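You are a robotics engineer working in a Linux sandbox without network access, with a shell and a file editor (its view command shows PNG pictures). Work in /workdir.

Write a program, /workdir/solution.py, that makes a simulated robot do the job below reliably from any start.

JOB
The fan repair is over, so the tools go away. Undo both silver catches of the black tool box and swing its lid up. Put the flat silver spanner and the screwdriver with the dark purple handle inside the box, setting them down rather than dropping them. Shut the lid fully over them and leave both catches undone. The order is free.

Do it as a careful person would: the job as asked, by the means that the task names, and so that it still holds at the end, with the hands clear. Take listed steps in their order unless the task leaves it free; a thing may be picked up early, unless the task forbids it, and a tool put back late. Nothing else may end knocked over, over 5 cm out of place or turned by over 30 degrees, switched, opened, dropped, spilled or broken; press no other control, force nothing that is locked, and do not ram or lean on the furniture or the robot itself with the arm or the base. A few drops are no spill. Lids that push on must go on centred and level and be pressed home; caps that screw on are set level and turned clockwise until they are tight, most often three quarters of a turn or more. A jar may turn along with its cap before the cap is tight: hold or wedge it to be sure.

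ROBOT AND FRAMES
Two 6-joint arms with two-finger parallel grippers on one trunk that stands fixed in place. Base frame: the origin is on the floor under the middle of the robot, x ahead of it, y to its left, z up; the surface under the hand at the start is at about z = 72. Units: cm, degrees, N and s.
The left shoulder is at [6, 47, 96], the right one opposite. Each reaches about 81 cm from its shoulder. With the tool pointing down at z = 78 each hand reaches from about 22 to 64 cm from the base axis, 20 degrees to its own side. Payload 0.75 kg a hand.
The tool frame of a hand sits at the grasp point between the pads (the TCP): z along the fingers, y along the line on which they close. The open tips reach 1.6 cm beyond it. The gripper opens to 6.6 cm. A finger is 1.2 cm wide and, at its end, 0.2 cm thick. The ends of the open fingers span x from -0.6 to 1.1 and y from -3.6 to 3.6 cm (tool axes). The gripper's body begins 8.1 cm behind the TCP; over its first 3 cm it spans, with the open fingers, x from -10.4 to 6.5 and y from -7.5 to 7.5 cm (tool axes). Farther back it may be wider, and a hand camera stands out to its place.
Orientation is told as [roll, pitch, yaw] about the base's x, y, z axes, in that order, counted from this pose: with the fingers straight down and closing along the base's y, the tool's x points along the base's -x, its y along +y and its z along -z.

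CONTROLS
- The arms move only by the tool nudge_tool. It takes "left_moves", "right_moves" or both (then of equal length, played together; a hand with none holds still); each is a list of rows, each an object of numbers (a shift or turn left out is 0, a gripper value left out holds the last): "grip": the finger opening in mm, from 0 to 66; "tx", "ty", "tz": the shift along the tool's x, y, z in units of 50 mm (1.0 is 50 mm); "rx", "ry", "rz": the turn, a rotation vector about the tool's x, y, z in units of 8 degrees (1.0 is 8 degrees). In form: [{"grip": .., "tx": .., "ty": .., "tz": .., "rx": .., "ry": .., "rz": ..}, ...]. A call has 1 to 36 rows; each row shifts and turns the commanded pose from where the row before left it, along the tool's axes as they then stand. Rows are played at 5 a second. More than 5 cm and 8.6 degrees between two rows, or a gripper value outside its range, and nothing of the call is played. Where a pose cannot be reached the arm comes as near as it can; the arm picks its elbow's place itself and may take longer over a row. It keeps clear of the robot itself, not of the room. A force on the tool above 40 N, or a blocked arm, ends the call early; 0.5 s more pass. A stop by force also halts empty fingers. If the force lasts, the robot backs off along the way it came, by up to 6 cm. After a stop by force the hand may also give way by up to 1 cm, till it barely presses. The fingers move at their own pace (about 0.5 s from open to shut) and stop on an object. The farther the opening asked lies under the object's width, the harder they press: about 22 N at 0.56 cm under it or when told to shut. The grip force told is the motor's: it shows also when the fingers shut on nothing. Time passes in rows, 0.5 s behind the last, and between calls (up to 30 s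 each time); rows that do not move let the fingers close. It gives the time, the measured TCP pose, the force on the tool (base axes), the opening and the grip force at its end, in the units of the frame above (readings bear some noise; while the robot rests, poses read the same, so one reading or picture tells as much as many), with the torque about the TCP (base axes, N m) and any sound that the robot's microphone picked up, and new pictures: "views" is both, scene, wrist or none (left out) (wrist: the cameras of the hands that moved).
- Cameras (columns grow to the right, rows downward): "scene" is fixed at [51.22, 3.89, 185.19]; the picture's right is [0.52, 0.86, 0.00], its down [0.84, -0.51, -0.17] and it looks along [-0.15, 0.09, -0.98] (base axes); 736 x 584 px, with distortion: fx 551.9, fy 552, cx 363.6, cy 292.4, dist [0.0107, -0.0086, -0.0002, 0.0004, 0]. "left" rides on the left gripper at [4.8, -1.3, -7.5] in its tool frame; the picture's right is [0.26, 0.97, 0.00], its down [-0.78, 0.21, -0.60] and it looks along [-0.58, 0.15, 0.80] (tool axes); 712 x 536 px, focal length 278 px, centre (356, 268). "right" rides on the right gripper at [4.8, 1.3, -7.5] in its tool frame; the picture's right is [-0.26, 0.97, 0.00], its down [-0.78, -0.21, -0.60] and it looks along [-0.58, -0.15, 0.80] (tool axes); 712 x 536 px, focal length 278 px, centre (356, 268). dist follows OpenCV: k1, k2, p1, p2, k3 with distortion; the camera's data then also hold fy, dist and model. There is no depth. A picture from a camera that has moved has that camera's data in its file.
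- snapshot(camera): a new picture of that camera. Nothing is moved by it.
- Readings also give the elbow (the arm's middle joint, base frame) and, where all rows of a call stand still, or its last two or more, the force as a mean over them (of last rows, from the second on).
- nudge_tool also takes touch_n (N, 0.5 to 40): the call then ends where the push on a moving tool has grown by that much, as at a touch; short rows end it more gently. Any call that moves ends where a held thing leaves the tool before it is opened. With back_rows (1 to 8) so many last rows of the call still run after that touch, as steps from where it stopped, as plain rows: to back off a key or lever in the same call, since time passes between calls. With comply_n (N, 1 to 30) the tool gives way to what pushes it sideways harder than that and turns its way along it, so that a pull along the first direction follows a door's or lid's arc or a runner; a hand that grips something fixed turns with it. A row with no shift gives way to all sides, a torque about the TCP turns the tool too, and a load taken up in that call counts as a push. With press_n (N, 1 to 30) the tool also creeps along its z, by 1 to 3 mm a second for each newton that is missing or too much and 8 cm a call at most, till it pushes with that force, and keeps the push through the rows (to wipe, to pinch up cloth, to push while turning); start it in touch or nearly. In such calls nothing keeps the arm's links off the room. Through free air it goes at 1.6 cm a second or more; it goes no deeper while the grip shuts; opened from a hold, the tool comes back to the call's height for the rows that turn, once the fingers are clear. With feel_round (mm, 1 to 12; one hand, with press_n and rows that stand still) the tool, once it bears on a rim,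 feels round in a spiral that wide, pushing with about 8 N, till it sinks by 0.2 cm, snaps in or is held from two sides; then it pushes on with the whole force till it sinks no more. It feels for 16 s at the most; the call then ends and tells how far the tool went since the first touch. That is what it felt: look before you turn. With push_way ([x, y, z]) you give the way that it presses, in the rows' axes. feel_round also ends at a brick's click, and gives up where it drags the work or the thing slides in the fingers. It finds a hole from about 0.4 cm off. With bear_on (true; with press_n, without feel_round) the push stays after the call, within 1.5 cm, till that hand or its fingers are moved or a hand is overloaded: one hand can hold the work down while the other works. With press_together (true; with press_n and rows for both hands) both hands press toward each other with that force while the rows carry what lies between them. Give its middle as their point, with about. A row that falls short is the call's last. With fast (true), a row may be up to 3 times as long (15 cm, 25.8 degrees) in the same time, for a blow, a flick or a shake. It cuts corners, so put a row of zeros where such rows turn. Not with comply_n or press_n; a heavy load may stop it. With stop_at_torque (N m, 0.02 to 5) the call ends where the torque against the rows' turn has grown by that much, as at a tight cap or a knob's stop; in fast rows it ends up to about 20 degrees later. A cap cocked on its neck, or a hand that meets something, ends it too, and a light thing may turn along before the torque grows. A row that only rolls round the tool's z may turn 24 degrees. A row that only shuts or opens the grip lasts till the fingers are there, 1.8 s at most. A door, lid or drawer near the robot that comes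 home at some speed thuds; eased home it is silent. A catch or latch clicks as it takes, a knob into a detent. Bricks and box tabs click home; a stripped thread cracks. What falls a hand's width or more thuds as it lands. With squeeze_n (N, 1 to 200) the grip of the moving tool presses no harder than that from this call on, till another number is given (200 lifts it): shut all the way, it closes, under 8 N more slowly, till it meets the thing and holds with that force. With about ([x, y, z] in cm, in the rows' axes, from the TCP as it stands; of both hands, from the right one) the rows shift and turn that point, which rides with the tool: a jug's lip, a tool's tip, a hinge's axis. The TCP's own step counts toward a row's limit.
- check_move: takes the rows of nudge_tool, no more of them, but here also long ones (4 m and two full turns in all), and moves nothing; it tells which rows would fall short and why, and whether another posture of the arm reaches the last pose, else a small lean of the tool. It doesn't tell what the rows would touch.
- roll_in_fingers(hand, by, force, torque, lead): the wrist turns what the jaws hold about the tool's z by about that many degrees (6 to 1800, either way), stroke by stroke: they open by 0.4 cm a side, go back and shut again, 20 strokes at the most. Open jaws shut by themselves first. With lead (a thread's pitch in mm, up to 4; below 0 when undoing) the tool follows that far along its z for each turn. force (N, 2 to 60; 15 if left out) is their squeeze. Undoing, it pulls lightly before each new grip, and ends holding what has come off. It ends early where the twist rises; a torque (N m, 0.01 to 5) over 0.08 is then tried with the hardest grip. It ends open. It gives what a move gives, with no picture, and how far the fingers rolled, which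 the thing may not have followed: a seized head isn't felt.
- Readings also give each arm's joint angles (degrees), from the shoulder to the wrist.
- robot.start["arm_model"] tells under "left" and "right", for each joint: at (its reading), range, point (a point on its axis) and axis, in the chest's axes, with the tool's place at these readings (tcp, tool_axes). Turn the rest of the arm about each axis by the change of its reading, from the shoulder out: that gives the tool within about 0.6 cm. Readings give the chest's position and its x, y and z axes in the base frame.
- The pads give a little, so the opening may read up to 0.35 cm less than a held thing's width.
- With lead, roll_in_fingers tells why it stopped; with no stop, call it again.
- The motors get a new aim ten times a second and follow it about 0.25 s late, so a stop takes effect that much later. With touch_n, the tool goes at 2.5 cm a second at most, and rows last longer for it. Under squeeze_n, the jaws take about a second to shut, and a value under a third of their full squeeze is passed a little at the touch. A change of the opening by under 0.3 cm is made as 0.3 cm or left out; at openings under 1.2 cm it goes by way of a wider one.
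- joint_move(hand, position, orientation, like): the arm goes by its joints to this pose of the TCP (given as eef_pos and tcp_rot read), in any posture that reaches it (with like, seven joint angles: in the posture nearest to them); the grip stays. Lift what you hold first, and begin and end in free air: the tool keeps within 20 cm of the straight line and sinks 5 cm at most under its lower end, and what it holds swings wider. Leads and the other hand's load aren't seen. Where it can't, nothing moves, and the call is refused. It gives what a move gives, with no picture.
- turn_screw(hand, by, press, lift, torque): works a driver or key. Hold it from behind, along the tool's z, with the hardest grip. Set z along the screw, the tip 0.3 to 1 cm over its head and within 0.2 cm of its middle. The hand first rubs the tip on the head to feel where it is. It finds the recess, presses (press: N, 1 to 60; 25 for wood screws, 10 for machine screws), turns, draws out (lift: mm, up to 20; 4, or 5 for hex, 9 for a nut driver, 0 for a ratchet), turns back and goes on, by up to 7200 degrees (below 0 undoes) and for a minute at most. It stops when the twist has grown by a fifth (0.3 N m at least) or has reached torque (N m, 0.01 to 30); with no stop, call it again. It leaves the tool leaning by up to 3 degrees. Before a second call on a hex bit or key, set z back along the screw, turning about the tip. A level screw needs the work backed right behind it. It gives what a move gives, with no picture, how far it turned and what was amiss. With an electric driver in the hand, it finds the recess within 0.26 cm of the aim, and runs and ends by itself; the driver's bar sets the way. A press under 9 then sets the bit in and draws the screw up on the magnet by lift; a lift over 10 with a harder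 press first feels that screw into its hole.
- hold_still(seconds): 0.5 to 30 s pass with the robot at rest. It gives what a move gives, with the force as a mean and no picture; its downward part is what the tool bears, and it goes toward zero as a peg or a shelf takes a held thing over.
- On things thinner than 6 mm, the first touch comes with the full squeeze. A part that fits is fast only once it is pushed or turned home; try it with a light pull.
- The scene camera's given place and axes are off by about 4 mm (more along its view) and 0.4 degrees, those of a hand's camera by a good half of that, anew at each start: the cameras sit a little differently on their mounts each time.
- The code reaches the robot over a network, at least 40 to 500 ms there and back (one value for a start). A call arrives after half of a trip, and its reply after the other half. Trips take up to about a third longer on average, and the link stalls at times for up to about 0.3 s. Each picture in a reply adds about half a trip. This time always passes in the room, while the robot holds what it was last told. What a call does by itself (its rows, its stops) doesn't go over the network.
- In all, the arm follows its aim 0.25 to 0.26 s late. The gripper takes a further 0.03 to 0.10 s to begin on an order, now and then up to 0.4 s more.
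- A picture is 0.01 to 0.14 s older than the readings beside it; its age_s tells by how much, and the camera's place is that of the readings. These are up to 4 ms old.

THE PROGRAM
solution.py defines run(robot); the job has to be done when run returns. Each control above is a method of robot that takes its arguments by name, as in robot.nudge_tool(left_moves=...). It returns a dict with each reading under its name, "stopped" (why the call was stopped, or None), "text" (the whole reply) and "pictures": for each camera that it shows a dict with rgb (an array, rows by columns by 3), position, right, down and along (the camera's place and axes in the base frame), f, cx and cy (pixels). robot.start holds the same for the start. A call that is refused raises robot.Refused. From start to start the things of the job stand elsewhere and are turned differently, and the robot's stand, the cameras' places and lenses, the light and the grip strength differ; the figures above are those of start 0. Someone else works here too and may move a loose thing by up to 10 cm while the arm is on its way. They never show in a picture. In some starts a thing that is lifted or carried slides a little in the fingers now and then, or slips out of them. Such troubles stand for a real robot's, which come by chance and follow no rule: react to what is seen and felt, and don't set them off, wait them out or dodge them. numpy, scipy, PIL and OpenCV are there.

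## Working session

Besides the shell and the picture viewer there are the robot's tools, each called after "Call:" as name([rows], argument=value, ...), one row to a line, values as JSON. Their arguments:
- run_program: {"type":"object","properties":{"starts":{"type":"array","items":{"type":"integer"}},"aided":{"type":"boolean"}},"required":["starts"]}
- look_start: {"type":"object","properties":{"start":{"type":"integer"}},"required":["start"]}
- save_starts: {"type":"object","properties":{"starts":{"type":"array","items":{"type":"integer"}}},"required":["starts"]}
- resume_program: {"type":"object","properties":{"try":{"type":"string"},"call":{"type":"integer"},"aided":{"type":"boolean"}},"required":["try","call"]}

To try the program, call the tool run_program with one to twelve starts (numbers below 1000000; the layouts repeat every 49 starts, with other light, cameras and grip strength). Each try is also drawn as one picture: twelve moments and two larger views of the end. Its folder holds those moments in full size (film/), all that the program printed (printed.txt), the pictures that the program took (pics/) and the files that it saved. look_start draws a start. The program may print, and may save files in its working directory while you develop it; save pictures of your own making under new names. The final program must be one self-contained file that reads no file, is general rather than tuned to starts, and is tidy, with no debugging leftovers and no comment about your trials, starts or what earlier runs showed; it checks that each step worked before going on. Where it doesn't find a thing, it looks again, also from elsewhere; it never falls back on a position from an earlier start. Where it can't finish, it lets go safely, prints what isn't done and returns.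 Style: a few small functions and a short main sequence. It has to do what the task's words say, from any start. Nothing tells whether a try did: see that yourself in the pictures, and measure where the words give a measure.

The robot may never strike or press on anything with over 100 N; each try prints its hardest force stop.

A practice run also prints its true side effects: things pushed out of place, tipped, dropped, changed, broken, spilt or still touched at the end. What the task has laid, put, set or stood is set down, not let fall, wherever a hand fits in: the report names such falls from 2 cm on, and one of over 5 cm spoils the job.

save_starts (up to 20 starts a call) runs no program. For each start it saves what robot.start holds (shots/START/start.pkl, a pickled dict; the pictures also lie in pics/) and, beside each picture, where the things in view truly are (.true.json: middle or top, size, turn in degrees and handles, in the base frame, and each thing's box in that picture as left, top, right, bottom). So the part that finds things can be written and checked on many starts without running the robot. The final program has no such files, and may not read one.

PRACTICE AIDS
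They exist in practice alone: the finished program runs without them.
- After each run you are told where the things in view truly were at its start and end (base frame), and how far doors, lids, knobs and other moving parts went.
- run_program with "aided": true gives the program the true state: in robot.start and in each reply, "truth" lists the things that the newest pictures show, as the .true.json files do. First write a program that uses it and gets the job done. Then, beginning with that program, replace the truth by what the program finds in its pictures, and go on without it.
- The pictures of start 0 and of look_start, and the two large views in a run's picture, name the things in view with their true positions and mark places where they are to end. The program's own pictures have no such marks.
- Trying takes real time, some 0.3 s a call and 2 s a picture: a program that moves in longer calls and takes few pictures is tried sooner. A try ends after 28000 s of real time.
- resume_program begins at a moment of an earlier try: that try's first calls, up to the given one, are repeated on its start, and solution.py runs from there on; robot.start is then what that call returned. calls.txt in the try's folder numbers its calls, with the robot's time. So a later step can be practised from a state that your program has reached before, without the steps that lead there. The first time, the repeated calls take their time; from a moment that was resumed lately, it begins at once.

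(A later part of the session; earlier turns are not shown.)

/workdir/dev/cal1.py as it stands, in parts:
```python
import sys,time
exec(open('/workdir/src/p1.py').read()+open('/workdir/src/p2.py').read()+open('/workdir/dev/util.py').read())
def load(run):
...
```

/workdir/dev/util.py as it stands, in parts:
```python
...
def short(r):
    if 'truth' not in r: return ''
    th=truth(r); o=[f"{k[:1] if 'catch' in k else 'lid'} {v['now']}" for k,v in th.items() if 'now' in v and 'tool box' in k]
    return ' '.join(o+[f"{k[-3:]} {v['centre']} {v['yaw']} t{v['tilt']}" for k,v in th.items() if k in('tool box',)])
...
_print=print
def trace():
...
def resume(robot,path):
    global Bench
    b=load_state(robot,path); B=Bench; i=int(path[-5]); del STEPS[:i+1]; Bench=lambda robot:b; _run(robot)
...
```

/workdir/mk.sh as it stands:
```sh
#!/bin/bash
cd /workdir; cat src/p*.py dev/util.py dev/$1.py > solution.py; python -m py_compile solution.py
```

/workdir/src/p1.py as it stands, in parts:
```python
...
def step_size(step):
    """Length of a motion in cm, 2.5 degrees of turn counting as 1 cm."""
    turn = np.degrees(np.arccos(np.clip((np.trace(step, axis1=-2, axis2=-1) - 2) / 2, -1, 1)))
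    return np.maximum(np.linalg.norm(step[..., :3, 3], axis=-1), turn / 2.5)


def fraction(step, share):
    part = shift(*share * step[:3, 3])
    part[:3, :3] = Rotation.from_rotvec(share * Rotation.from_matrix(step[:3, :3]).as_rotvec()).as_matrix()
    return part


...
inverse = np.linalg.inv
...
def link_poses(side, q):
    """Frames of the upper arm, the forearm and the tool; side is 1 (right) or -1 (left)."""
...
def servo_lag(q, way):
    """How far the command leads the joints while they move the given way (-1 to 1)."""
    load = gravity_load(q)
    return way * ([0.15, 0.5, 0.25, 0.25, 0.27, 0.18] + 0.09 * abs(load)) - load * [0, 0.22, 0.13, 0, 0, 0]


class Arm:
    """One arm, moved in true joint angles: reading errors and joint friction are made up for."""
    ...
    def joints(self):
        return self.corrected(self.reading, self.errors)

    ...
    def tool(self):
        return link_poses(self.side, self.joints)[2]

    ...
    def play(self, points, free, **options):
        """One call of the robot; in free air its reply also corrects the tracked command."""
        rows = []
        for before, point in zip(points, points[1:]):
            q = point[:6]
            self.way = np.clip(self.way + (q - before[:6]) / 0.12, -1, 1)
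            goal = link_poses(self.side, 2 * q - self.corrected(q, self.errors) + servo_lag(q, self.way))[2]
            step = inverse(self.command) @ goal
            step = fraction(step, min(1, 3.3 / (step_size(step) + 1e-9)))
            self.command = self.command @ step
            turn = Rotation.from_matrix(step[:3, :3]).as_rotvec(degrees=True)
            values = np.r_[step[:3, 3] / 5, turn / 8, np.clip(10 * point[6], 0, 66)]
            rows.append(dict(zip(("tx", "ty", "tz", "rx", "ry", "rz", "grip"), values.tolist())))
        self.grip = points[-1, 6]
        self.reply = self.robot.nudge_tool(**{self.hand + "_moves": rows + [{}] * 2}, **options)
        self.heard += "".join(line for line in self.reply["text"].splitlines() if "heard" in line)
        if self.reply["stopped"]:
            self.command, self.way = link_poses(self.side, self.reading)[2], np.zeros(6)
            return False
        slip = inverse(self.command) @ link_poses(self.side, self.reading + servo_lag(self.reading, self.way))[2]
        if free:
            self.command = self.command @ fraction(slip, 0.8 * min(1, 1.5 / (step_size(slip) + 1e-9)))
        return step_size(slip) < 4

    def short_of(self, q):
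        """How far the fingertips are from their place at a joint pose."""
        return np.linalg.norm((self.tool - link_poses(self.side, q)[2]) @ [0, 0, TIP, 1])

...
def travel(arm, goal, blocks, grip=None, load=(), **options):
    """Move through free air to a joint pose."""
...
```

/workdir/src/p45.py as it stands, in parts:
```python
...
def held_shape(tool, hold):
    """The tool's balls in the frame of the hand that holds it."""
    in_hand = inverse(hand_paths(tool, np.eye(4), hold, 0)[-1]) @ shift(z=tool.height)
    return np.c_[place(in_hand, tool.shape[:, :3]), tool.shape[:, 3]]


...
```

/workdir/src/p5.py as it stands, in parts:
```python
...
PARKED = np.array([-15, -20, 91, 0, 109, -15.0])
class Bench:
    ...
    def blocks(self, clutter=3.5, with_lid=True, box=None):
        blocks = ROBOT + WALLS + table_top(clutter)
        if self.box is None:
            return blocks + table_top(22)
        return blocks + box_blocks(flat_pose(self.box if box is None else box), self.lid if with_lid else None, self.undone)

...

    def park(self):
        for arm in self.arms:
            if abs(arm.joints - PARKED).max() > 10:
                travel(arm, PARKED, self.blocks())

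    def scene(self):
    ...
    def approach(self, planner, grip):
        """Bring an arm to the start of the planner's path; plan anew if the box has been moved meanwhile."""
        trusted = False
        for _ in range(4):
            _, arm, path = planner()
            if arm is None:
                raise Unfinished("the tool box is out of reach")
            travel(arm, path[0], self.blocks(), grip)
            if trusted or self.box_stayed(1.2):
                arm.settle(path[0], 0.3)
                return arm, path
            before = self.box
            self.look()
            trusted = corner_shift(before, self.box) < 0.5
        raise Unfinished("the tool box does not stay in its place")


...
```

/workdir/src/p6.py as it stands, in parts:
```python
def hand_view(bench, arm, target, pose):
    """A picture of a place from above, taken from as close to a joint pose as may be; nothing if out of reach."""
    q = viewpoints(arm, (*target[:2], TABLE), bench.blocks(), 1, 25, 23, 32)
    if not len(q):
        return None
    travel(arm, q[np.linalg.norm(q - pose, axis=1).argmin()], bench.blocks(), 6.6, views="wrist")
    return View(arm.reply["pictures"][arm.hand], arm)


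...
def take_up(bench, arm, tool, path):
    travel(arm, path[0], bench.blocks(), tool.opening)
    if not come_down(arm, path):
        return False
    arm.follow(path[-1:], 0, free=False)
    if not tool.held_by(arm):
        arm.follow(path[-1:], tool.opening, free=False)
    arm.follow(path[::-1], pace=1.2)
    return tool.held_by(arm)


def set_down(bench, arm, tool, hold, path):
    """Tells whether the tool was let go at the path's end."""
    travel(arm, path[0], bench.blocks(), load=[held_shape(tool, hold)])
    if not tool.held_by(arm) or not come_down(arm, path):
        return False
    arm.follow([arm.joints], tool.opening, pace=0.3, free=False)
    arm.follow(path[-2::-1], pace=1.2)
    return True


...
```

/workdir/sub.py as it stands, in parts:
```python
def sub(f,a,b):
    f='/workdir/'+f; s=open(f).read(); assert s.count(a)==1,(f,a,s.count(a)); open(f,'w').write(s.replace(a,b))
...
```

```bash
cd /workdir && cut -c1-260 runs/028_start12/trace.txt
```

```text
cal 20 (array([ 45.83,  -4.91, 185.89]), np.float64(0.4721111701224162)) [array([ 0.3,  0.2, -0.2, -1.5, -0.3,  0.1]), array([ 0.6,  0.1,  0.6, -0.8, -2.8, -0. ])]
saved s0 t 120.8
== find the box [45.83 -4.91  5.89]
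 find spa None [ 26.1  26.6 264. ] 0.95
 find scr None [ 27.8   3.9 108. ] 0.59
saved s1 t 120.8
== find the tools [45.84 -4.94  5.62]
 find spa None [ 26.1  26.6 264. ] 0.95
 next spa None 3s
 find scr None [ 27.8   3.9 108. ] 0.59
 next scr l [  0 180] -15 -> [42. 24. 72.] -160 0 4s
 find scr l [ 27.9   3.6 108. ] 0.95
   come_down l 151.4 err [ 0.2 -0.2  0.2] gap 4.48 ner [25.7, 26.4, 72.4] -95.0 t1 ver [27.4, 3.9, 73.5] 107.0 t0  
   take_up l 152.7 err [ 0.2 -0.2  0.2] gap 2.72 ner [25.7, 26.4, 72.4] -95.0 t1 ver [27.6, 3.9, 73.4] 108.0 t2  
   come_down l 171.0 err [ 0.3 -0.1  0.5] gap 2.72 ner [25.7, 26.4, 72.4] -95.0 t1 ver [41.3, 23.3, 73.4] -160.0 t18  
   set_down l 173.3 err [ 0.2 -0.2  0.1] gap 4.45 ner [25.7, 26.4, 72.4] -95.0 t1 ver [41.3, 23.4, 73.3] -160.0 t30  
 find scr l [ 41.9  23.7 201. ] 0.74
 find scr None [ 42.2  23.6 201. ] 0.59
 next scr None 4s
saved s2 t 183.3
== clear the tools out of the way [45.84 -4.94  5.66]
   slide_box r 202.6 err [-0.1  0.1  0.2] gap 6.61 l 0.0 r 0.0 lid -0.0 box [44.7, -5.0, 78.1] 79.0 t0  
   slide_box r 207.6 err [ 0.1 -0.1  0.1] gap 6.61 l 0.0 r 0.0 lid -0.0 box [44.7, -5.0, 78.1] 79.0 t0  
 look [ 44.81  -4.74 -10.79] 0 [0.76, 0.39]
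   undo_catch r 233.8 err [-0.  -0.1  0.1] gap 0.0 l 100.0 r 0.0 lid -0.0 box [44.7, -5.0, 78.1] 79.0 t0 heard: click 
   undo_catch r 235.1 err [ 0.  -0.2  0.2] gap 0.0 l 100.0 r 0.0 lid -0.0 box [44.7, -5.0, 78.1] 79.0 t0  
   slide_box l 258.9 err [-0.1  0.1 -0. ] gap 6.61 l 100.0 r 0.0 lid -0.0 box [44.4, -5.3, 78.1] 89.0 t0  
   slide_box l 266.1 err [-0.3  0.1 -0.4] gap 6.61 l 100.0 r 0.0 lid -0.0 box [44.6, -5.4, 78.1] 108.0 t0  
 look [44.68 -5.19 17.85] 0 [0.79, 0.35]
   undo_catch l 295.1 err [0.1 0.1 0.1] gap 0.0 l 100.0 r 100.0 lid -0.0 box [44.6, -5.4, 78.1] 108.0 t0 heard: click 
   undo_catch l 296.4 err [ 0.1  0.2 -0.1] gap 0.0 l 100.0 r 100.0 lid -0.0 box [44.6, -5.4, 78.1] 108.0 t0  
   slide_box r 321.2 err [0.2 0.  0.2] gap 6.61 l 100.0 r 100.0 lid -0.0 box [45.3, -4.9, 78.1] 104.0 t0  
   slide_box r 324.8 err [ 0.1 -0.   0.2] gap 6.61 l 100.0 r 100.0 lid -0.0 box [45.3, -4.9, 78.1] 104.0 t0  
 look [45.4  -4.69 14.28] 0 [0.81, 0.29]
saved s3 t 331.0
== undo the catches [45.4  -4.69 14.28]
   swing_by_handle l 343.9 err [ 0.  0. -0.] gap 2.21 l 100.0 r 100.0 lid -0.0 box [45.2, -4.9, 78.1] 104.0 t0  
   swing_by_handle l 345.2 err [ 9.6  2.5 -5.8] gap 2.21 l 100.0 r 100.0 lid 1.3 box [45.1, -4.9, 78.1] 104.0 t0  NOT OK stopped in row 4 (left hand): the force on the tool passed its limit at 40 N (the readings are from after the stop); the commanded pose is 
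   swing_by_handle l 346.6 err [ 0.1 -0.   0.3] gap 5.51 l 100.0 r 100.0 lid -0.0 box [45.1, -4.9, 78.1] 104.0 t0  
 look [45.23 -4.63 13.92] 0 [0.81, 0.29]
   swing_by_handle l 372.3 err [ 0.1  0.1 -0.4] gap 2.21 l 100.0 r 100.0 lid -0.0 box [45.1, -4.9, 78.1] 104.0 t0  
   swing_by_handle l 379.8 err [ 0.8  0.6 -0.4] gap 2.2 l 100.0 r 100.0 lid 51.6 box [44.6, -4.7, 78.1] 104.0 t0  
   swing_by_handle l 385.0 err [-0.1 -0.1 -0.2] gap 2.21 l 100.0 r 100.0 lid 101.9 box [44.5, -5.0, 78.1] 104.0 t0  
   swing_by_handle l 386.4 err [-0.6 -0.2 -0.5] gap 5.49 l 100.0 r 100.0 lid 104.3 box [44.5, -5.0, 78.1] 104.0 t0  
 look [44.4  -4.99 14.28] 105 [0.69, 0.82]
saved s4 t 402.0
== open the lid [44.4  -4.99 14.28]
 find spa None [ 26.1  26.6 264. ] 0.94
 next spa l [ 20 180] -5 -> [44.8 -6.4 72.4] 164 20 4s
 find spa l [25.9 27.1 84. ] 0.76
   come_down l 420.0 err [0.1 0.  0.2] gap 3.26 ner [25.7, 26.4, 72.4] -95.0 t1 ver [41.3, 23.4, 73.3] -160.0 t30  
   take_up l 421.4 err [0.2 0.  0.1] gap 1.26 ner [25.9, 26.4, 72.4] -95.0 t1 ver [41.3, 23.4, 73.3] -160.0 t30  
   come_down l 439.3 err [ 0.2 -0.1  0.1] gap 1.26 ner [44.1, -6.8, 73.4] 165.0 t24 ver [41.3, 23.4, 73.3] -160.0 t30  
   set_down l 441.7 err [ 0.  -0.3  0.1] gap 3.28 ner [44.1, -7.0, 72.8] 165.0 t1 ver [41.3, 23.4, 73.3] -160.0 t30  
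 find spa l [ 44.7  -6.7 345. ] 0.67
 find scr None [ 42.2  23.6 201. ] 0.54
 next scr l [0 0] 5 -> [41.9  0.6 72.4] -75 0 5s
 find scr l [ 41.6  23.7 198. ] 0.87
   come_down l 477.3 err [ 0.2 -0.2  0.2] gap 4.37 ner [44.1, -7.0, 72.8] 165.0 t1 ver [41.3, 23.4, 73.3] -160.0 t30  
   take_up l 478.6 err [ 0.3 -0.3  0.2] gap 2.74 ner [44.1, -7.0, 72.8] 165.0 t1 ver [41.4, 23.1, 73.3] -162.0 t29  
   come_down l 494.4 err [ 0.2 -0.1  0.3] gap 2.74 ner [44.1, -7.0, 72.8] 165.0 t1 ver [41.8, -0.1, 73.9] -76.0 t23  
   set_down l 496.8 err [ 0.2 -0.2  0.1] gap 4.36 ner [44.1, -7.0, 72.8] 165.0 t1 ver [41.9, -0.4, 73.7] -76.0 t30  
 find scr l [ 42.1   0.1 285. ] 1.02
saved s5 t 501.7
== put the tools in [44.4  -4.98 14.3 ]
   swing_by_handle l 520.6 err [ 0.2  0.2 -0.4] gap 2.21 l 100.0 r 100.0 lid 103.2 box [44.5, -5.0, 78.1] 104.0 t0  
   swing_by_handle l 528.2 err [ 0.5  0.5 -0.3] gap 2.21 l 100.0 r 100.0 lid 36.5 box [44.4, -4.9, 78.1] 104.0 t0  
   swing_by_handle l 533.4 err [ 0.2  0.7 -0.1] gap 2.21 l 100.0 r 100.0 lid -0.0 box [44.3, -4.6, 78.1] 104.0 t0 heard: thud 
   swing_by_handle l 534.7 err [ 0.5  0.3 -0.1] gap 5.47 l 100.0 r 100.0 lid -0.0 box [44.3, -4.6, 78.1] 104.0 t0  
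 look [44.37 -4.37 13.96] 0 [0.85, 0.32]
   slide_box r 559.9 err [-0.1  0.2  0.3] gap 6.61 l 100.0 r 100.0 lid -0.0 box [44.7, -4.4, 78.1] 103.0 t0  
   slide_box r 563.3 err [-0.1  0.2  0.3] gap 6.61 l 100.0 r 100.0 lid -0.0 box [44.7, -4.4, 78.1] 103.0 t0  
 look [44.77 -4.16 12.82] 0 [0.85, 0.32]
saved s6 t 569.5
== shut the lid [44.77 -4.16 12.82]
Both tools are in the box, the lid is shut and the catches are undone.
```

```bash
cd /workdir && ls runs/028_start2 runs/028_start2/film; grep -n "" runs/028_start2/calls.txt | sed -n 108,128p | cut -c1-400
```

```text
runs/028_start2:
calls.txt
film
film.png
pics
printed.txt
s0.pkl
s1.pkl
s2.pkl
s3.pkl
s4.pkl
s5.pkl
s6.pkl
solution.py
trace.txt
views.pkl

runs/028_start2/film:
00_0s.png
01_39s.png
02_83s.png
03_116s.png
04_149s.png
05_198s.png
06_257s.png
07_312s.png
08_416s.png
09_430s.png
10_465s.png
11_489s.png
108:108 357.6 s nudge_tool
109:109 359.8 s nudge_tool
110:110 360.9 s nudge_tool
111:111 364.1 s nudge_tool
112:112 368.3 s nudge_tool
113:113 370.9 s nudge_tool
114:114 372.1 s nudge_tool
115:115 373.2 s nudge_tool
116:116 374.4 s nudge_tool
117:117 376.6 s nudge_tool
118:118 378.7 s nudge_tool
119:119 381.9 s nudge_tool
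120:120 384.3 s nudge_tool
121:121 390.6 s nudge_tool
122:122 390.7 s snapshot
123:123 391.7 s nudge_tool
124:124 393.8 s nudge_tool
125:125 401.1 s nudge_tool
126:126 408.5 s nudge_tool
127:127 409.7 s nudge_tool
128:128 416.1 s nudge_tool
```

```bash
cd /workdir && grep -n "" runs/028_start12/calls.txt | sed -n 88,112p | cut -c1-400
```

```text
88:88 309.4 s snapshot
89:89 311.0 s nudge_tool
90:90 312.3 s nudge_tool
91:91 313.7 s nudge_tool
92:92 321.2 s nudge_tool
93:93 324.8 s nudge_tool
94:94 331.0 s nudge_tool
95:95 331.2 s snapshot
96:96 338.5 s nudge_tool
97:97 338.8 s snapshot
98:98 341.2 s nudge_tool
99:99 342.5 s nudge_tool
100:100 343.9 s nudge_tool
101:101 345.2 s nudge_tool
102:102 346.6 s nudge_tool
103:103 348.6 s nudge_tool
104:104 355.5 s nudge_tool
105:105 355.8 s snapshot
106:106 363.1 s nudge_tool
107:107 363.3 s snapshot
108:108 364.9 s nudge_tool
109:109 366.8 s nudge_tool
110:110 368.2 s nudge_tool
111:111 369.6 s nudge_tool
112:112 370.9 s nudge_tool
```

View /workdir/runs/028_start2/film.png

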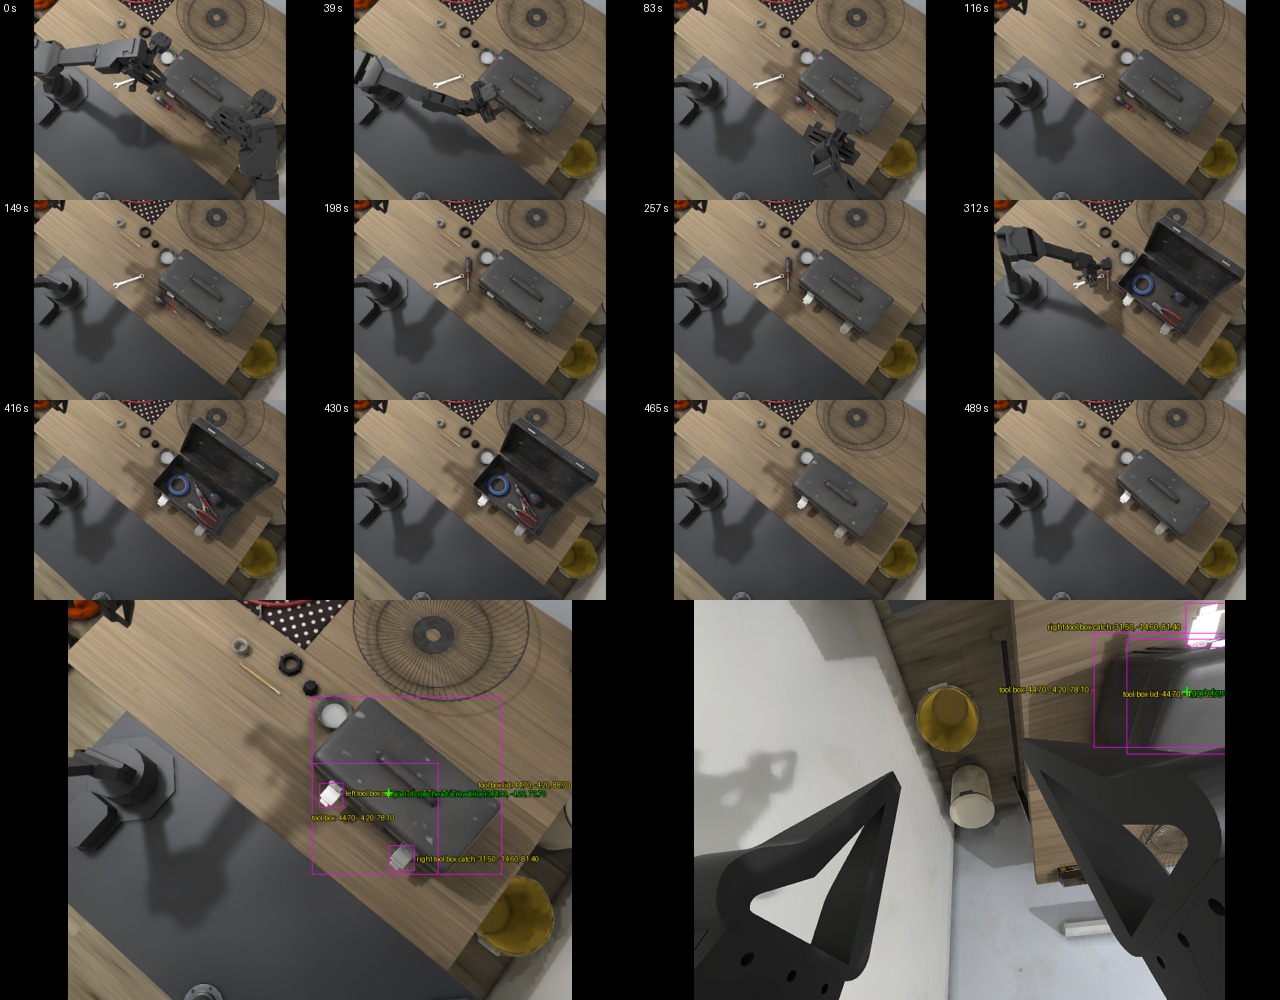

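```bash
cd /workdir && cat > dev/e21.py <<'EOF'
def run(robot):
    trace()
    play=Arm.play
    def p(self,points,free,**o):
        ok=play(self,points,free,**o)
        _print('CALL',self.hand,len(points),ok,self.reply['t'],self.joints.round(0), points[-1].round(0))
        if not ok:
            _print(self.reply['text'][:1800]); raise SystemExit
        return ok
    Arm.play=p
    try: resume(robot,'/workdir/runs/028_start2/s5.pkl')
    except SystemExit: pass
EOF
./mk.sh e21
```

```text
(no output)
```

Call:
resume_program(try="028_start2", call=120, aided=true)

```text
start 2: the program ran to its end; ended at 392 s after 3 calls; force stops 0; side effects: none; picture: runs/029_start2/film.png
truly, at the start (base frame, cm): left tool box catch middle [34.6, 6.2, 84.3], turned to 0.0 degrees (shut 0.0, open 100.0); right tool box catch middle [34.6, -16.2, 84.3], turned to 0.0 degrees (shut 0.0, open 100.0); tool box lid middle [45.8, -5.0, 88.7], turned to -0.0 degrees (shut 0.0, open 105.0); spanner middle [29.5, 29.8, 72.4], turned 149.0 degrees; tool box middle [45.9, -5.0, 78.1], turned -90.0 degrees; cross-head screwdriver middle [31.7, 2.9, 73.5], turned -89.0 degrees
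truly, at the end (base frame, cm): left tool box catch middle [32.8, 5.9, 81.4], turned to 100.0 degrees (shut 0.0, open 100.0); right tool box catch middle [33.0, -16.5, 81.4], turned to 100.0 degrees (shut 0.0, open 100.0); tool box lid middle [63.0, -5.0, 93.8], turned to 105.0 degrees (shut 0.0, open 105.0); spanner middle [48.9, -6.8, 72.8], turned -120.0 degrees; tool box middle [45.4, -5.2, 78.1], turned -89.0 degrees; cross-head screwdriver middle [47.7, -11.6, 74.2], turned -107.0 degrees; tape measure middle [51.2, -13.1, 75.7], turned 90.0 degrees; pliers middle [41.9, -13.1, 73.2], turned 91.0 degrees; masking tape middle [45.4, 5.8, 73.6], turned 91.0 degrees; steel parts dish middle [53.0, 22.0, 73.3], turned -90.0 degrees; spinner nut middle [55.0, 32.0, 73.3], turned -90.0 degrees
truly, parts that move: left tool box catch turns from 0 (shut) to 100 (open) degrees: 0 at the start, 0 to 100 on the way, 100 at the end; right tool box catch turns from 0 (shut) to 100 (open) degrees: 0 at the start, 0 to 100 on the way, 100 at the end; tool box lid turns from 0 (shut) to 105 (open) degrees: -0 at the start, -0 to 105 on the way, 105 at the end; rim ring clip turns from 0 (shut) to 80 (open) degrees: 80 at the start, 80 to 80 on the way, 80 at the end
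CALL right 28 True 390.6 [ 52.  37.  58. -69.  53.  -9.] [ 53.  38.  57. -69.  53.  -9.   4.]
CALL left 31 False 391.6 [ 57.  48.  44.  -9.  68. -85.] [-15. -20.  91.   0. 109. -15.   7.]
t: 391.6
left_eef_pos: [42.17, -5.41, 92.21]
left_tcp_rot: [22.1, 10.2, -146.2]
left_force: [16.2, -26.1, 2.4]
left_torque: [0.2, 0.18, 0.06]
left_finger_gap: 6.59
left_grip_force: 0.0
left_joint angles: [58.6, 47.8, 0.0, 44.6, -11.5, 65.9, -86.9]
left_elbow: [19.71, 24.59, 111.7]
left hand out of reach, approached as far as the arm can: row 1 (row 1: the arm would meet the other arm; short by 2.3 cm and 5.0 degrees)
right_eef_pos: [57.25, -6.11, 106.82]
right_tcp_rot: [-69.1, -1.4, 88.0]
right_force: [-12.3, -16.7, -2.6]
right_torque: [-0.04, 0.11, -0.25]
right_finger_gap: 4.0
right_grip_force: 0.0
right_joint angles: [51.8, 36.9, 0.0, 57.9, -67.6, 54.1, -8.2]
right_elbow: [20.11, -29.12, 116.41]
left joints allow a turn about the tool's z of: [80.0, 0.0]
chest position: [0.0, 0.0, 95.99]
chest axes: [[1.0, 0.0, 0.0], [0.0, 1.0, 0.0], [0.0, 0.0, 1.0]]
```

```bash
cd /workdir && cat > /tmp/ed.py <<'EOF'
from sub import *
sub('src/p1.py','''        if self.reply["stopped"]:
            self.command, self.way = link_poses(self.side, self.reading)[2], np.zeros(6)
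            return False
        slip = inverse(self.command) @ link_poses(self.side, self.reading + servo_lag(self.reading, self.way))[2]
        if free:
            self.command = self.command @ fraction(slip, 0.8 * min(1, 1.5 / (step_size(slip) + 1e-9)))
        return step_size(slip) < 4
''','''        slip = inverse(self.command) @ link_poses(self.side, self.reading + servo_lag(self.reading, self.way))[2]
        if self.reply["stopped"] or step_size(slip) > 4:
            self.command, self.way = link_poses(self.side, self.reading)[2], np.zeros(6)
            return False
        if free:
            self.command = self.command @ fraction(slip, 0.8 * min(1, 1.5 / (step_size(slip) + 1e-9)))
        return True
''')
sub('src/p5.py','''    def park(self):
        for arm in self.arms:
            if abs(arm.joints - PARKED).max() > 10:
                travel(arm, PARKED, self.blocks())
''','''    def park(self, but=None):
        for arm in self.arms:
            if arm is not but and abs(arm.joints - PARKED).max() > 10:
                travel(arm, PARKED, self.blocks())

    def move(self, arm, goal, grip=None, **options):
        """Take one arm to a joint pose, with the other one out of its way."""
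        self.park(but=arm)
        travel(arm, goal, self.blocks(), grip, **options)
''')
sub('src/p5.py','travel(arm, path[0], self.blocks(), grip)','self.move(arm, path[0], grip)')
sub('src/p6.py','travel(arm, q[np.linalg.norm(q - pose, axis=1).argmin()], bench.blocks(), 6.6, views="wrist")','bench.move(arm, q[np.linalg.norm(q - pose, axis=1).argmin()], 6.6, views="wrist")')
sub('src/p6.py','travel(arm, path[0], bench.blocks(), tool.opening)','bench.move(arm, path[0], tool.opening)')
sub('src/p6.py','travel(arm, path[0], bench.blocks(), load=[held_shape(tool, hold)])','bench.move(arm, path[0], load=[held_shape(tool, hold)])')
EOF
python /tmp/ed.py 2>&1 || PYTHONPATH=/workdir python /tmp/ed.py; cat sub.py; grep -n "travel(" src/*.py
cat > dev/e21.py <<'EOF'
def run(robot):
    trace()
    play=Arm.play
    def p(self,points,free,**o):
        ok=play(self,points,free,**o)
        _print('CALL',self.hand,len(points),ok,self.reply['t'],self.joints.round(0), points[-1].round(0),self.reply[self.hand+'_force'],short(self.reply))
        if not ok:
            _print(self.reply['text'][:1800]); raise SystemExit
        return ok
    Arm.play=p
    try: resume(robot,'/workdir/runs/028_start12/s3.pkl')
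    except SystemExit: pass
EOF
./mk.sh e21
```

```text
def sub(f,a,b):
    f='/workdir/'+f; s=open(f).read(); assert s.count(a)==1,(f,a,s.count(a)); open(f,'w').write(s.replace(a,b))
def between(f,a,z,b):
    f='/workdir/'+f; s=open(f).read(); assert s.count(a)==1,(f,a,s.count(a)); i=s.index(a); j=s.index(z,i) if z else len(s); open(f,'w').write(s[:i]+b+s[j:])
src/p1.py:277:def travel(arm, goal, blocks, grip=None, load=(), **options):
src/p5.py:28:                travel(arm, PARKED, self.blocks())
src/p5.py:33:        travel(arm, goal, self.blocks(), grip, **options)
src/p5.py:87:                travel(arm, q, bench.blocks(12), 6.6, views="wrist")
src/p5.py:89:            travel(arm, PARKED, bench.blocks(12))
src/p7.py:26:            travel(arm, PARKED, bench.blocks())
```

Call:
resume_program(try="028_start12", call=95, aided=true)

```text
start 12: the program ran to its end; ended at 486 s after 49 calls; force stops 0; side effects: none; picture: runs/030_start12/film.png
truly, at the start (base frame, cm): left tool box catch middle [58.0, -15.2, 84.3], turned to 0.0 degrees (shut 0.0, open 100.0); right tool box catch middle [55.7, 7.1, 84.3], turned to 0.0 degrees (shut 0.0, open 100.0); tool box lid middle [45.7, -5.2, 88.7], turned to -0.0 degrees (shut 0.0, open 105.0); spanner middle [25.7, 26.4, 72.4], turned -95.0 degrees; tool box middle [45.6, -5.2, 78.1], turned 96.0 degrees; cross-head screwdriver middle [27.4, 3.9, 73.5], turned 107.0 degrees
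truly, at the end (base frame, cm): left tool box catch middle [59.8, -12.6, 81.4], turned to 100.0 degrees (shut 0.0, open 100.0); right tool box catch middle [54.3, 9.1, 81.4], turned to 100.0 degrees (shut 0.0, open 100.0); tool box lid middle [27.9, -9.2, 93.8], turned to 105.0 degrees (shut 0.0, open 105.0); spanner middle [44.7, -6.6, 72.8], turned 166.0 degrees; tool box middle [44.9, -4.9, 78.1], turned 104.0 degrees; cross-head screwdriver middle [42.8, -7.8, 74.2], turned -100.0 degrees
truly, parts that move: left tool box catch turns from 0 (shut) to 100 (open) degrees: 0 at the start, 0 to 100 on the way, 100 at the end; right tool box catch turns from 0 (shut) to 100 (open) degrees: 0 at the start, 0 to 100 on the way, 100 at the end; tool box lid turns from 0 (shut) to 105 (open) degrees: -0 at the start, -0 to 105 on the way, 105 at the end; rim ring clip turns from 0 (shut) to 80 (open) degrees: 80 at the start, 80 to 80 on the way, 80 at the end
6.] [23. 40. 90. 13. 54. 36.  4.] [16.4, -6.1, -8.2] l 100.0 r 100.0 lid 105.0 box [44.9, -4.9, 78.1] 104.0 t0
CALL left 7 True 450.9 [23. 43. 90. 14. 51. 35.] [23. 43. 90. 14. 51. 35.  4.] [-11.5, 6.1, 6.7] l 100.0 r 100.0 lid 105.0 box [44.9, -4.9, 78.1] 104.0 t0
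CALL left 2 True 452.2 [24. 43. 90. 13. 51. 35.] [23. 43. 90. 14. 51. 35.  0.] [-13.9, 5.9, 4.4] l 100.0 r 100.0 lid 105.0 box [44.9, -4.9, 78.1] 104.0 t0
CALL left 12 True 455.6 [23. 29. 87. 11. 68. 40.] [23. 29. 87. 11. 68. 39.  0.] [-0.9, 1.6, -10.1] l 100.0 r 100.0 lid 105.0 box [44.9, -4.9, 78.1] 104.0 t0
CALL left 15 True 459.7 [ 51.  53.  43.   3.  71. 124.] [ 51.  53.  42.   3.  71. 124.   0.] [-12.3, 16.7, -0.8] l 100.0 r 100.0 lid 105.0 box [44.9, -4.9, 78.1] 104.0 t0
CALL left 9 True 462.4 [ 51.  61.  48.   3.  58. 124.] [ 51.  60.  49.   3.  57. 123.   0.] [0.4, -0.9, 4.7] l 100.0 r 100.0 lid 105.0 box [44.9, -4.9, 78.1] 104.0 t0
CALL left 2 True 463.8 [ 51.  60.  48.   3.  57. 124.] [ 51.  60.  49.   3.  57. 123.   0.] [15.3, -18.4, -9.1] l 100.0 r 100.0 lid 105.0 box [44.9, -4.9, 78.1] 104.0 t0
CALL left 7 True 466.2 [ 51.  62.  48.   3.  55. 123.] [ 51.  64.  47.   3.  55. 123.   0.] [-11.4, 12.5, 6.1] l 100.0 r 100.0 lid 105.0 box [44.9, -4.9, 78.1] 104.0 t0
CALL left 6 True 468.5 [ 51.  62.  49.   4.  54. 123.] [ 51.  62.  48.   3.  55. 123.   4.] [9.0, -12.6, -1.7] l 100.0 r 100.0 lid 105.0 box [44.9, -4.9, 78.1] 104.0 t0
CALL left 12 True 471.9 [ 51.  51.  44.   3.  70. 124.] [ 51.  53.  42.   3.  71. 124.   4.] [-1.4, 1.7, -8.8] l 100.0 r 100.0 lid 105.0 box [44.9, -4.9, 78.1] 104.0 t0
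CALL left 3 True 473.5 [ 53.  53.  41.   4.  74. 131.] [ 53.  53.  41.   3.  73. 131.   7.] [-19.6, 26.4, -3.7] l 100.0 r 100.0 lid 105.0 box [44.9, -4.9, 78.1] 104.0 t0
Stopped: no free way for the left arm. Not done: shut the lid.
CALL left 2 True 475.7 [ 53.  53.  40.   4.  74. 131.] [ 53.  53.  41.   4.  74. 131.   7.] [-9.6, 14.3, -0.1] l 100.0 r 100.0 lid 105.0 box [44.9, -4.9, 78.1] 104.0 t0
CALL left 31 True 482.9 [-14. -20.  91.  -0. 109. -14.] [-15. -20.  91.   0. 109. -15.   7.] [12.0, 0.7, 8.5] l 100.0 r 100.0 lid 105.0 box [44.9, -4.9, 78.1] 104.0 t0
CALL right 2 True 484.3 [-15. -21.  91.  -0. 110. -15.] [-15. -20.  91.  -0. 109. -15.   7.] [1.9, 1.8, 3.0] l 100.0 r 100.0 lid 105.0 box [44.9, -4.9, 78.1] 104.0 t0
CALL right 2 True 485.6 [-15. -20.  91.   0. 109. -15.] [-15. -20.  91.   0. 109. -15.   7.] [-10.0, 1.4, -9.9] l 100.0 r 100.0 lid 105.0 box [44.9, -4.9, 78.1] 104.0 t0
```

```bash
cd /workdir && cut -c1-200 runs/030_start12/printed.txt | head -30; cut -c1-220 runs/030_start12/trace.txt
```

```text
CALL left 30 True 338.4 [ 45.  46.  48.  32.  57. -38.] [ 45.  46.  49.  32.  57. -38.   6.] [-16.3, 14.9, -1.5] l 100.0 r 100.0 lid -0.0 box [45.3, -4.9, 78.1] 104.0 t0
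CALL left 6 True 341.0 [ 46.  53.  41.  31.  57. -36.] [ 46.  53.  41.  31.  57. -36.   6.] [-20.4, 21.8, -0.7] l 100.0 r 100.0 lid -0.0 box [45.3, -4.9, 78.1] 104.0 t0
CALL left 2 True 342.4 [ 46.  53.  41.  31.  57. -36.] [ 46.  53.  41.  31.  57. -36.   0.] [7.6, -4.2, 6.5] l 100.0 r 100.0 lid -0.0 box [45.3, -5.0, 78.1] 104.0 t0
CALL left 33 True 350.0 [ 72.  34.  74. -61.  36.  18.] [ 72.  34.  74. -61.  36.  18.   0.] [4.9, -2.4, 4.6] l 100.0 r 100.0 lid 51.9 box [44.9, -4.8, 78.1] 104.0 t0
CALL left 21 True 355.2 [  87.   51.   75. -109.   69.   38.] [  87.   51.   75. -110.   69.   39.    0.] [-0.2, 22.7, 6.8] l 100.0 r 100.0 lid 98.7 box [44.9, -4.8, 78.1] 104.0 t0
CALL left 2 True 356.5 [  88.   51.   75. -108.   69.   38.] [  87.   51.   75. -109.   69.   38.    6.] [-1.9, 19.9, 4.4] l 100.0 r 100.0 lid 103.1 box [44.9, -4.9, 78.1] 104.0 t0
CALL left 5 True 358.5 [  92.   48.   81. -107.   73.   41.] [  92.   48.   81. -108.   73.   41.    6.] [1.3, -20.3, -9.2] l 100.0 r 100.0 lid 105.0 box [44.9, -4.9, 78.1] 104.0 t0
CALL left 33 True 366.5 [  94.  -11.   62. -124.   67.  -28.] [  95.  -11.   61. -124.   67.  -29.    6.] [-1.6, -3.6, -2.9] l 100.0 r 100.0 lid 105.0 box [44.9, -4.9, 78.1] 104.0 t0
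CALL left 33 True 374.1 [ 31. -24.  90. -12. 106. -28.] [ 31. -24.  89. -12. 106. -28.   6.] [-1.7, -1.1, 0.8] l 100.0 r 100.0 lid 105.0 box [44.9, -4.9, 78.1] 104.0 t0
CALL left 10 True 377.1 [-15. -20.  91.   0. 109. -15.] [-15. -20.  91.   0. 109. -15.   6.] [0.8, -1.9, 3.3] l 100.0 r 100.0 lid 105.0 box [44.9, -4.9, 78.1] 104.0 t0
CALL left 21 True 388.9 [ 51.   7. 117.  -4.  65. 134.] [ 51.   7. 117.  -4.  65. 134.   7.] [0.7, 0.0, 5.0] l 100.0 r 100.0 lid 105.0 box [44.9, -4.9, 78.1] 104.0 t0
CALL left 3 True 390.7 [ 52.  10. 119. -11.  69. 141.] [ 52.  10. 119. -11.  69. 141.   3.] [0.9, -1.9, 4.5] l 100.0 r 100.0 lid 105.0 box [44.9, -4.9, 78.1] 104.0 t0
CALL left 9 True 393.4 [ 52.  26. 122. -13.  51. 145.] [ 52.  26. 122. -13.  51. 145.   3.] [2.0, -3.0, 5.9] l 100.0 r 100.0 lid 105.0 box [44.9, -4.9, 78.1] 104.0 t0
CALL left 7 True 395.8 [ 52.  30. 122. -14.  47. 147.] [ 52.  30. 122. -14.  47. 147.   3.] [-6.0, 8.4, 13.7] l 100.0 r 100.0 lid 105.0 box [44.9, -4.9, 78.1] 104.0 t0
CALL left 2 True 397.1 [ 52.  30. 122. -14.  47. 147.] [ 52.  30. 122. -14.  47. 147.   0.] [-5.7, 10.9, 11.6] l 100.0 r 100.0 lid 105.0 box [44.9, -4.9, 78.1] 104.0 t0
CALL left 12 True 400.5 [ 52.  10. 119. -11.  69. 141.] [ 52.  10. 119. -11.  69. 141.   0.] [-0.9, 0.4, -10.6] l 100.0 r 100.0 lid 105.0 box [44.9, -4.9, 78.1] 104.0 t0
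CALL left 29 True 407.4 [52. 49. 53.  4. 50. 38.] [52. 49. 53.  4. 50. 38.  0.] [-15.9, 18.9, -0.1] l 100.0 r 100.0 lid 105.0 box [44.9, -4.9, 78.1] 104.0 t0
CALL left 9 True 410.1 [52. 58. 56.  5. 38. 37.] [52. 58. 57.  5. 38. 37.  0.] [0.1, -1.5, 4.4] l 100.0 r 100.0 lid 105.0 box [44.9, -4.9, 78.1] 104.0 t0
CALL left 2 True 411.5 [52. 58. 57.  5. 38. 37.] [52. 58. 57.  5. 38. 37.  0.] [18.3, -25.0, -8.7] l 100.0 r 100.0 lid 105.0 box [44.9, -4.9, 78.1] 104.0 t0
CALL left 2 True 412.9 [52. 58. 56.  5. 38. 37.] [52. 58. 57.  5. 38. 37.  0.] [-2.9, 4.7, -8.7] l 100.0 r 100.0 lid 105.0 box [44.9, -4.9, 78.1] 104.0 t0
CALL left 7 True 415.2 [52. 61. 54.  5. 36. 37.] [53. 62. 54.  5. 36. 37.  0.] [-9.4, 12.6, 5.1] l 100.0 r 100.0 lid 105.0 box [44.9, -4.9, 78.1] 104.0 t0
CALL left 5 True 417.4 [52. 61. 54.  5. 36. 37.] [52. 61. 54.  5. 36. 37.  3.] [-15.8, 18.8, 4.2] l 100.0 r 100.0 lid 105.0 box [44.9, -4.9, 78.1] 104.0 t0
CALL left 12 True 420.8 [52. 49. 53.  4. 50. 38.] [52. 49. 53.  4. 50. 38.  3.] [-0.7, 2.4, -8.4] l 100.0 r 100.0 lid 105.0 box [44.9, -4.9, 78.1] 104.0 t0
CALL left 4 True 422.6 [48. 48. 55. 12. 60. 40.] [49. 48. 54. 12. 61. 40.  7.] [18.4, -22.3, -2.9] l 100.0 r 100.0 lid 105.0 box [44.9, -4.9, 78.1] 104.0 t0
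CALL left 30 True 429.7 [-15. -20.  92.  -0. 108. -15.] [-15. -20.  91.   0. 109. -15.   7.] [10.9, 1.1, 8.9] l 100.0 r 100.0 lid 105.0 box [44.9, -4.9, 78.1] 104.0 t0
CALL left 19 True 440.0 [24. 25. 90. 12. 71. 36.] [24. 25. 91. 12. 71. 36.  7.] [-0.9, 1.4, 5.7] l 100.0 r 100.0 lid 105.0 box [44.9, -4.9, 78.1] 104.0 t0
CALL left 3 True 441.8 [23. 29. 87. 11. 69. 39.] [23. 29. 87. 11. 68. 39.  4.] [-15.9, 5.6, 1.1] l 100.0 r 100.0 lid 105.0 box [44.9, -4.9, 78.1] 104.0 t0
CALL left 8 True 444.4 [23. 40. 90. 13. 54. 36.] [23. 40. 90. 13. 54. 36.  4.] [2.6, -0.9, 5.1] l 100.0 r 100.0 lid 105.0 box [44.9, -4.9, 78.1] 104.0 t0
CALL left 2 True 445.7 [23. 40. 90. 13. 54. 36.] [23. 40. 90. 13. 54. 36.  4.] [-15.4, 5.4, 3.5] l 100.0 r 100.0 lid 105.0 box [44.9, -4.9, 78.1] 104.0 t0
CALL left 2 True 447.1 [23. 40. 90. 13. 55. 36.] [23. 40. 90. 13. 54. 36.  4.] [12.9, -5.6, -6.5] l 100.0 r 100.0 lid 105.0 box [44.9, -4.9, 78.1] 104.0 t0
   follow l 342.4 err [ 0.2  0.1 -0. ] gap 2.21 l 100.0 r 100.0 lid -0.0 box [45.3, -5.0, 78.1] 104.0 t0  
   follow l 350.0 err [ 0.6  0.4 -0.1] gap 2.2 l 100.0 r 100.0 lid 51.9 box [44.9, -4.8, 78.1] 104.0 t0  
   follow l 355.2 err [0.2 0.1 0.3] gap 2.2 l 100.0 r 100.0 lid 98.7 box [44.9, -4.8, 78.1] 104.0 t0  
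   follow l 356.5 err [-0.5 -0.2 -0.3] gap 5.47 l 100.0 r 100.0 lid 103.1 box [44.9, -4.9, 78.1] 104.0 t0  
 look [44.84 -4.81 14.33] 105 [0.69, 0.83]
saved s4 t 377.1
== open the lid [44.84 -4.81 14.33]
 find spa None [ 26.1  26.6 264. ] 0.91
 next spa l [ 20 180] -5 -> [45.2 -6.3 72.4] 164 20 5s
 find spa l [25.9 27.1 84. ] 0.75
   follow l 395.8 err [0.  0.2 0.2] gap 3.24 l 100.0 r 100.0 lid 105.0 box [44.9, -4.9, 78.1] 104.0 t0  
   follow l 397.1 err [0.1 0.1 0.1] gap 1.26 l 100.0 r 100.0 lid 105.0 box [44.9, -4.9, 78.1] 104.0 t0  
   follow l 415.2 err [ 0.3 -0.   0.3] gap 1.24 l 100.0 r 100.0 lid 105.0 box [44.9, -4.9, 78.1] 104.0 t0  
   follow l 417.4 err [ 0.2 -0.2  0.3] gap 3.28 l 100.0 r 100.0 lid 105.0 box [44.9, -4.9, 78.1] 104.0 t0  
 find spa l [ 45.2  -6.3 345. ] 0.71
 find scr None [ 42.2  23.6 201. ] 0.53
 next scr l [-10 180] 5 -> [43.3 -6.8 72.4] -105 10 5s
 find scr l [ 41.9  23.8 201. ] 0.74
   follow l 450.9 err [ 0.  -0.1  0.1] gap 4.41 l 100.0 r 100.0 lid 105.0 box [44.9, -4.9, 78.1] 104.0 t0  
   follow l 452.2 err [-0.  -0.1  0. ] gap 2.77 l 100.0 r 100.0 lid 105.0 box [44.9, -4.9, 78.1] 104.0 t0  
   follow l 466.2 err [-0.  -0.3  0.8] gap 2.75 l 100.0 r 100.0 lid 105.0 box [44.9, -4.9, 78.1] 104.0 t0  
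   follow l 468.5 err [ 0.1 -0.  -0.3] gap 4.37 l 100.0 r 100.0 lid 105.0 box [44.9, -4.9, 78.1] 104.0 t0  
 find scr l [ 43.2  -7.2 261. ] 1.02
saved s5 t 473.5
== put the tools in [44.84 -4.8  14.35]
Stopped: no free way for the left arm. Not done: shut the lid.
   follow l 475.7 err [ 0.  -0.1  0.1] gap 6.57 l 100.0 r 100.0 lid 105.0 box [44.9, -4.9, 78.1] 104.0 t0  
   follow r 484.3 err [-0.4  0.   0.1] gap 6.61 l 100.0 r 100.0 lid 105.0 box [44.9, -4.9, 78.1] 104.0 t0  
```

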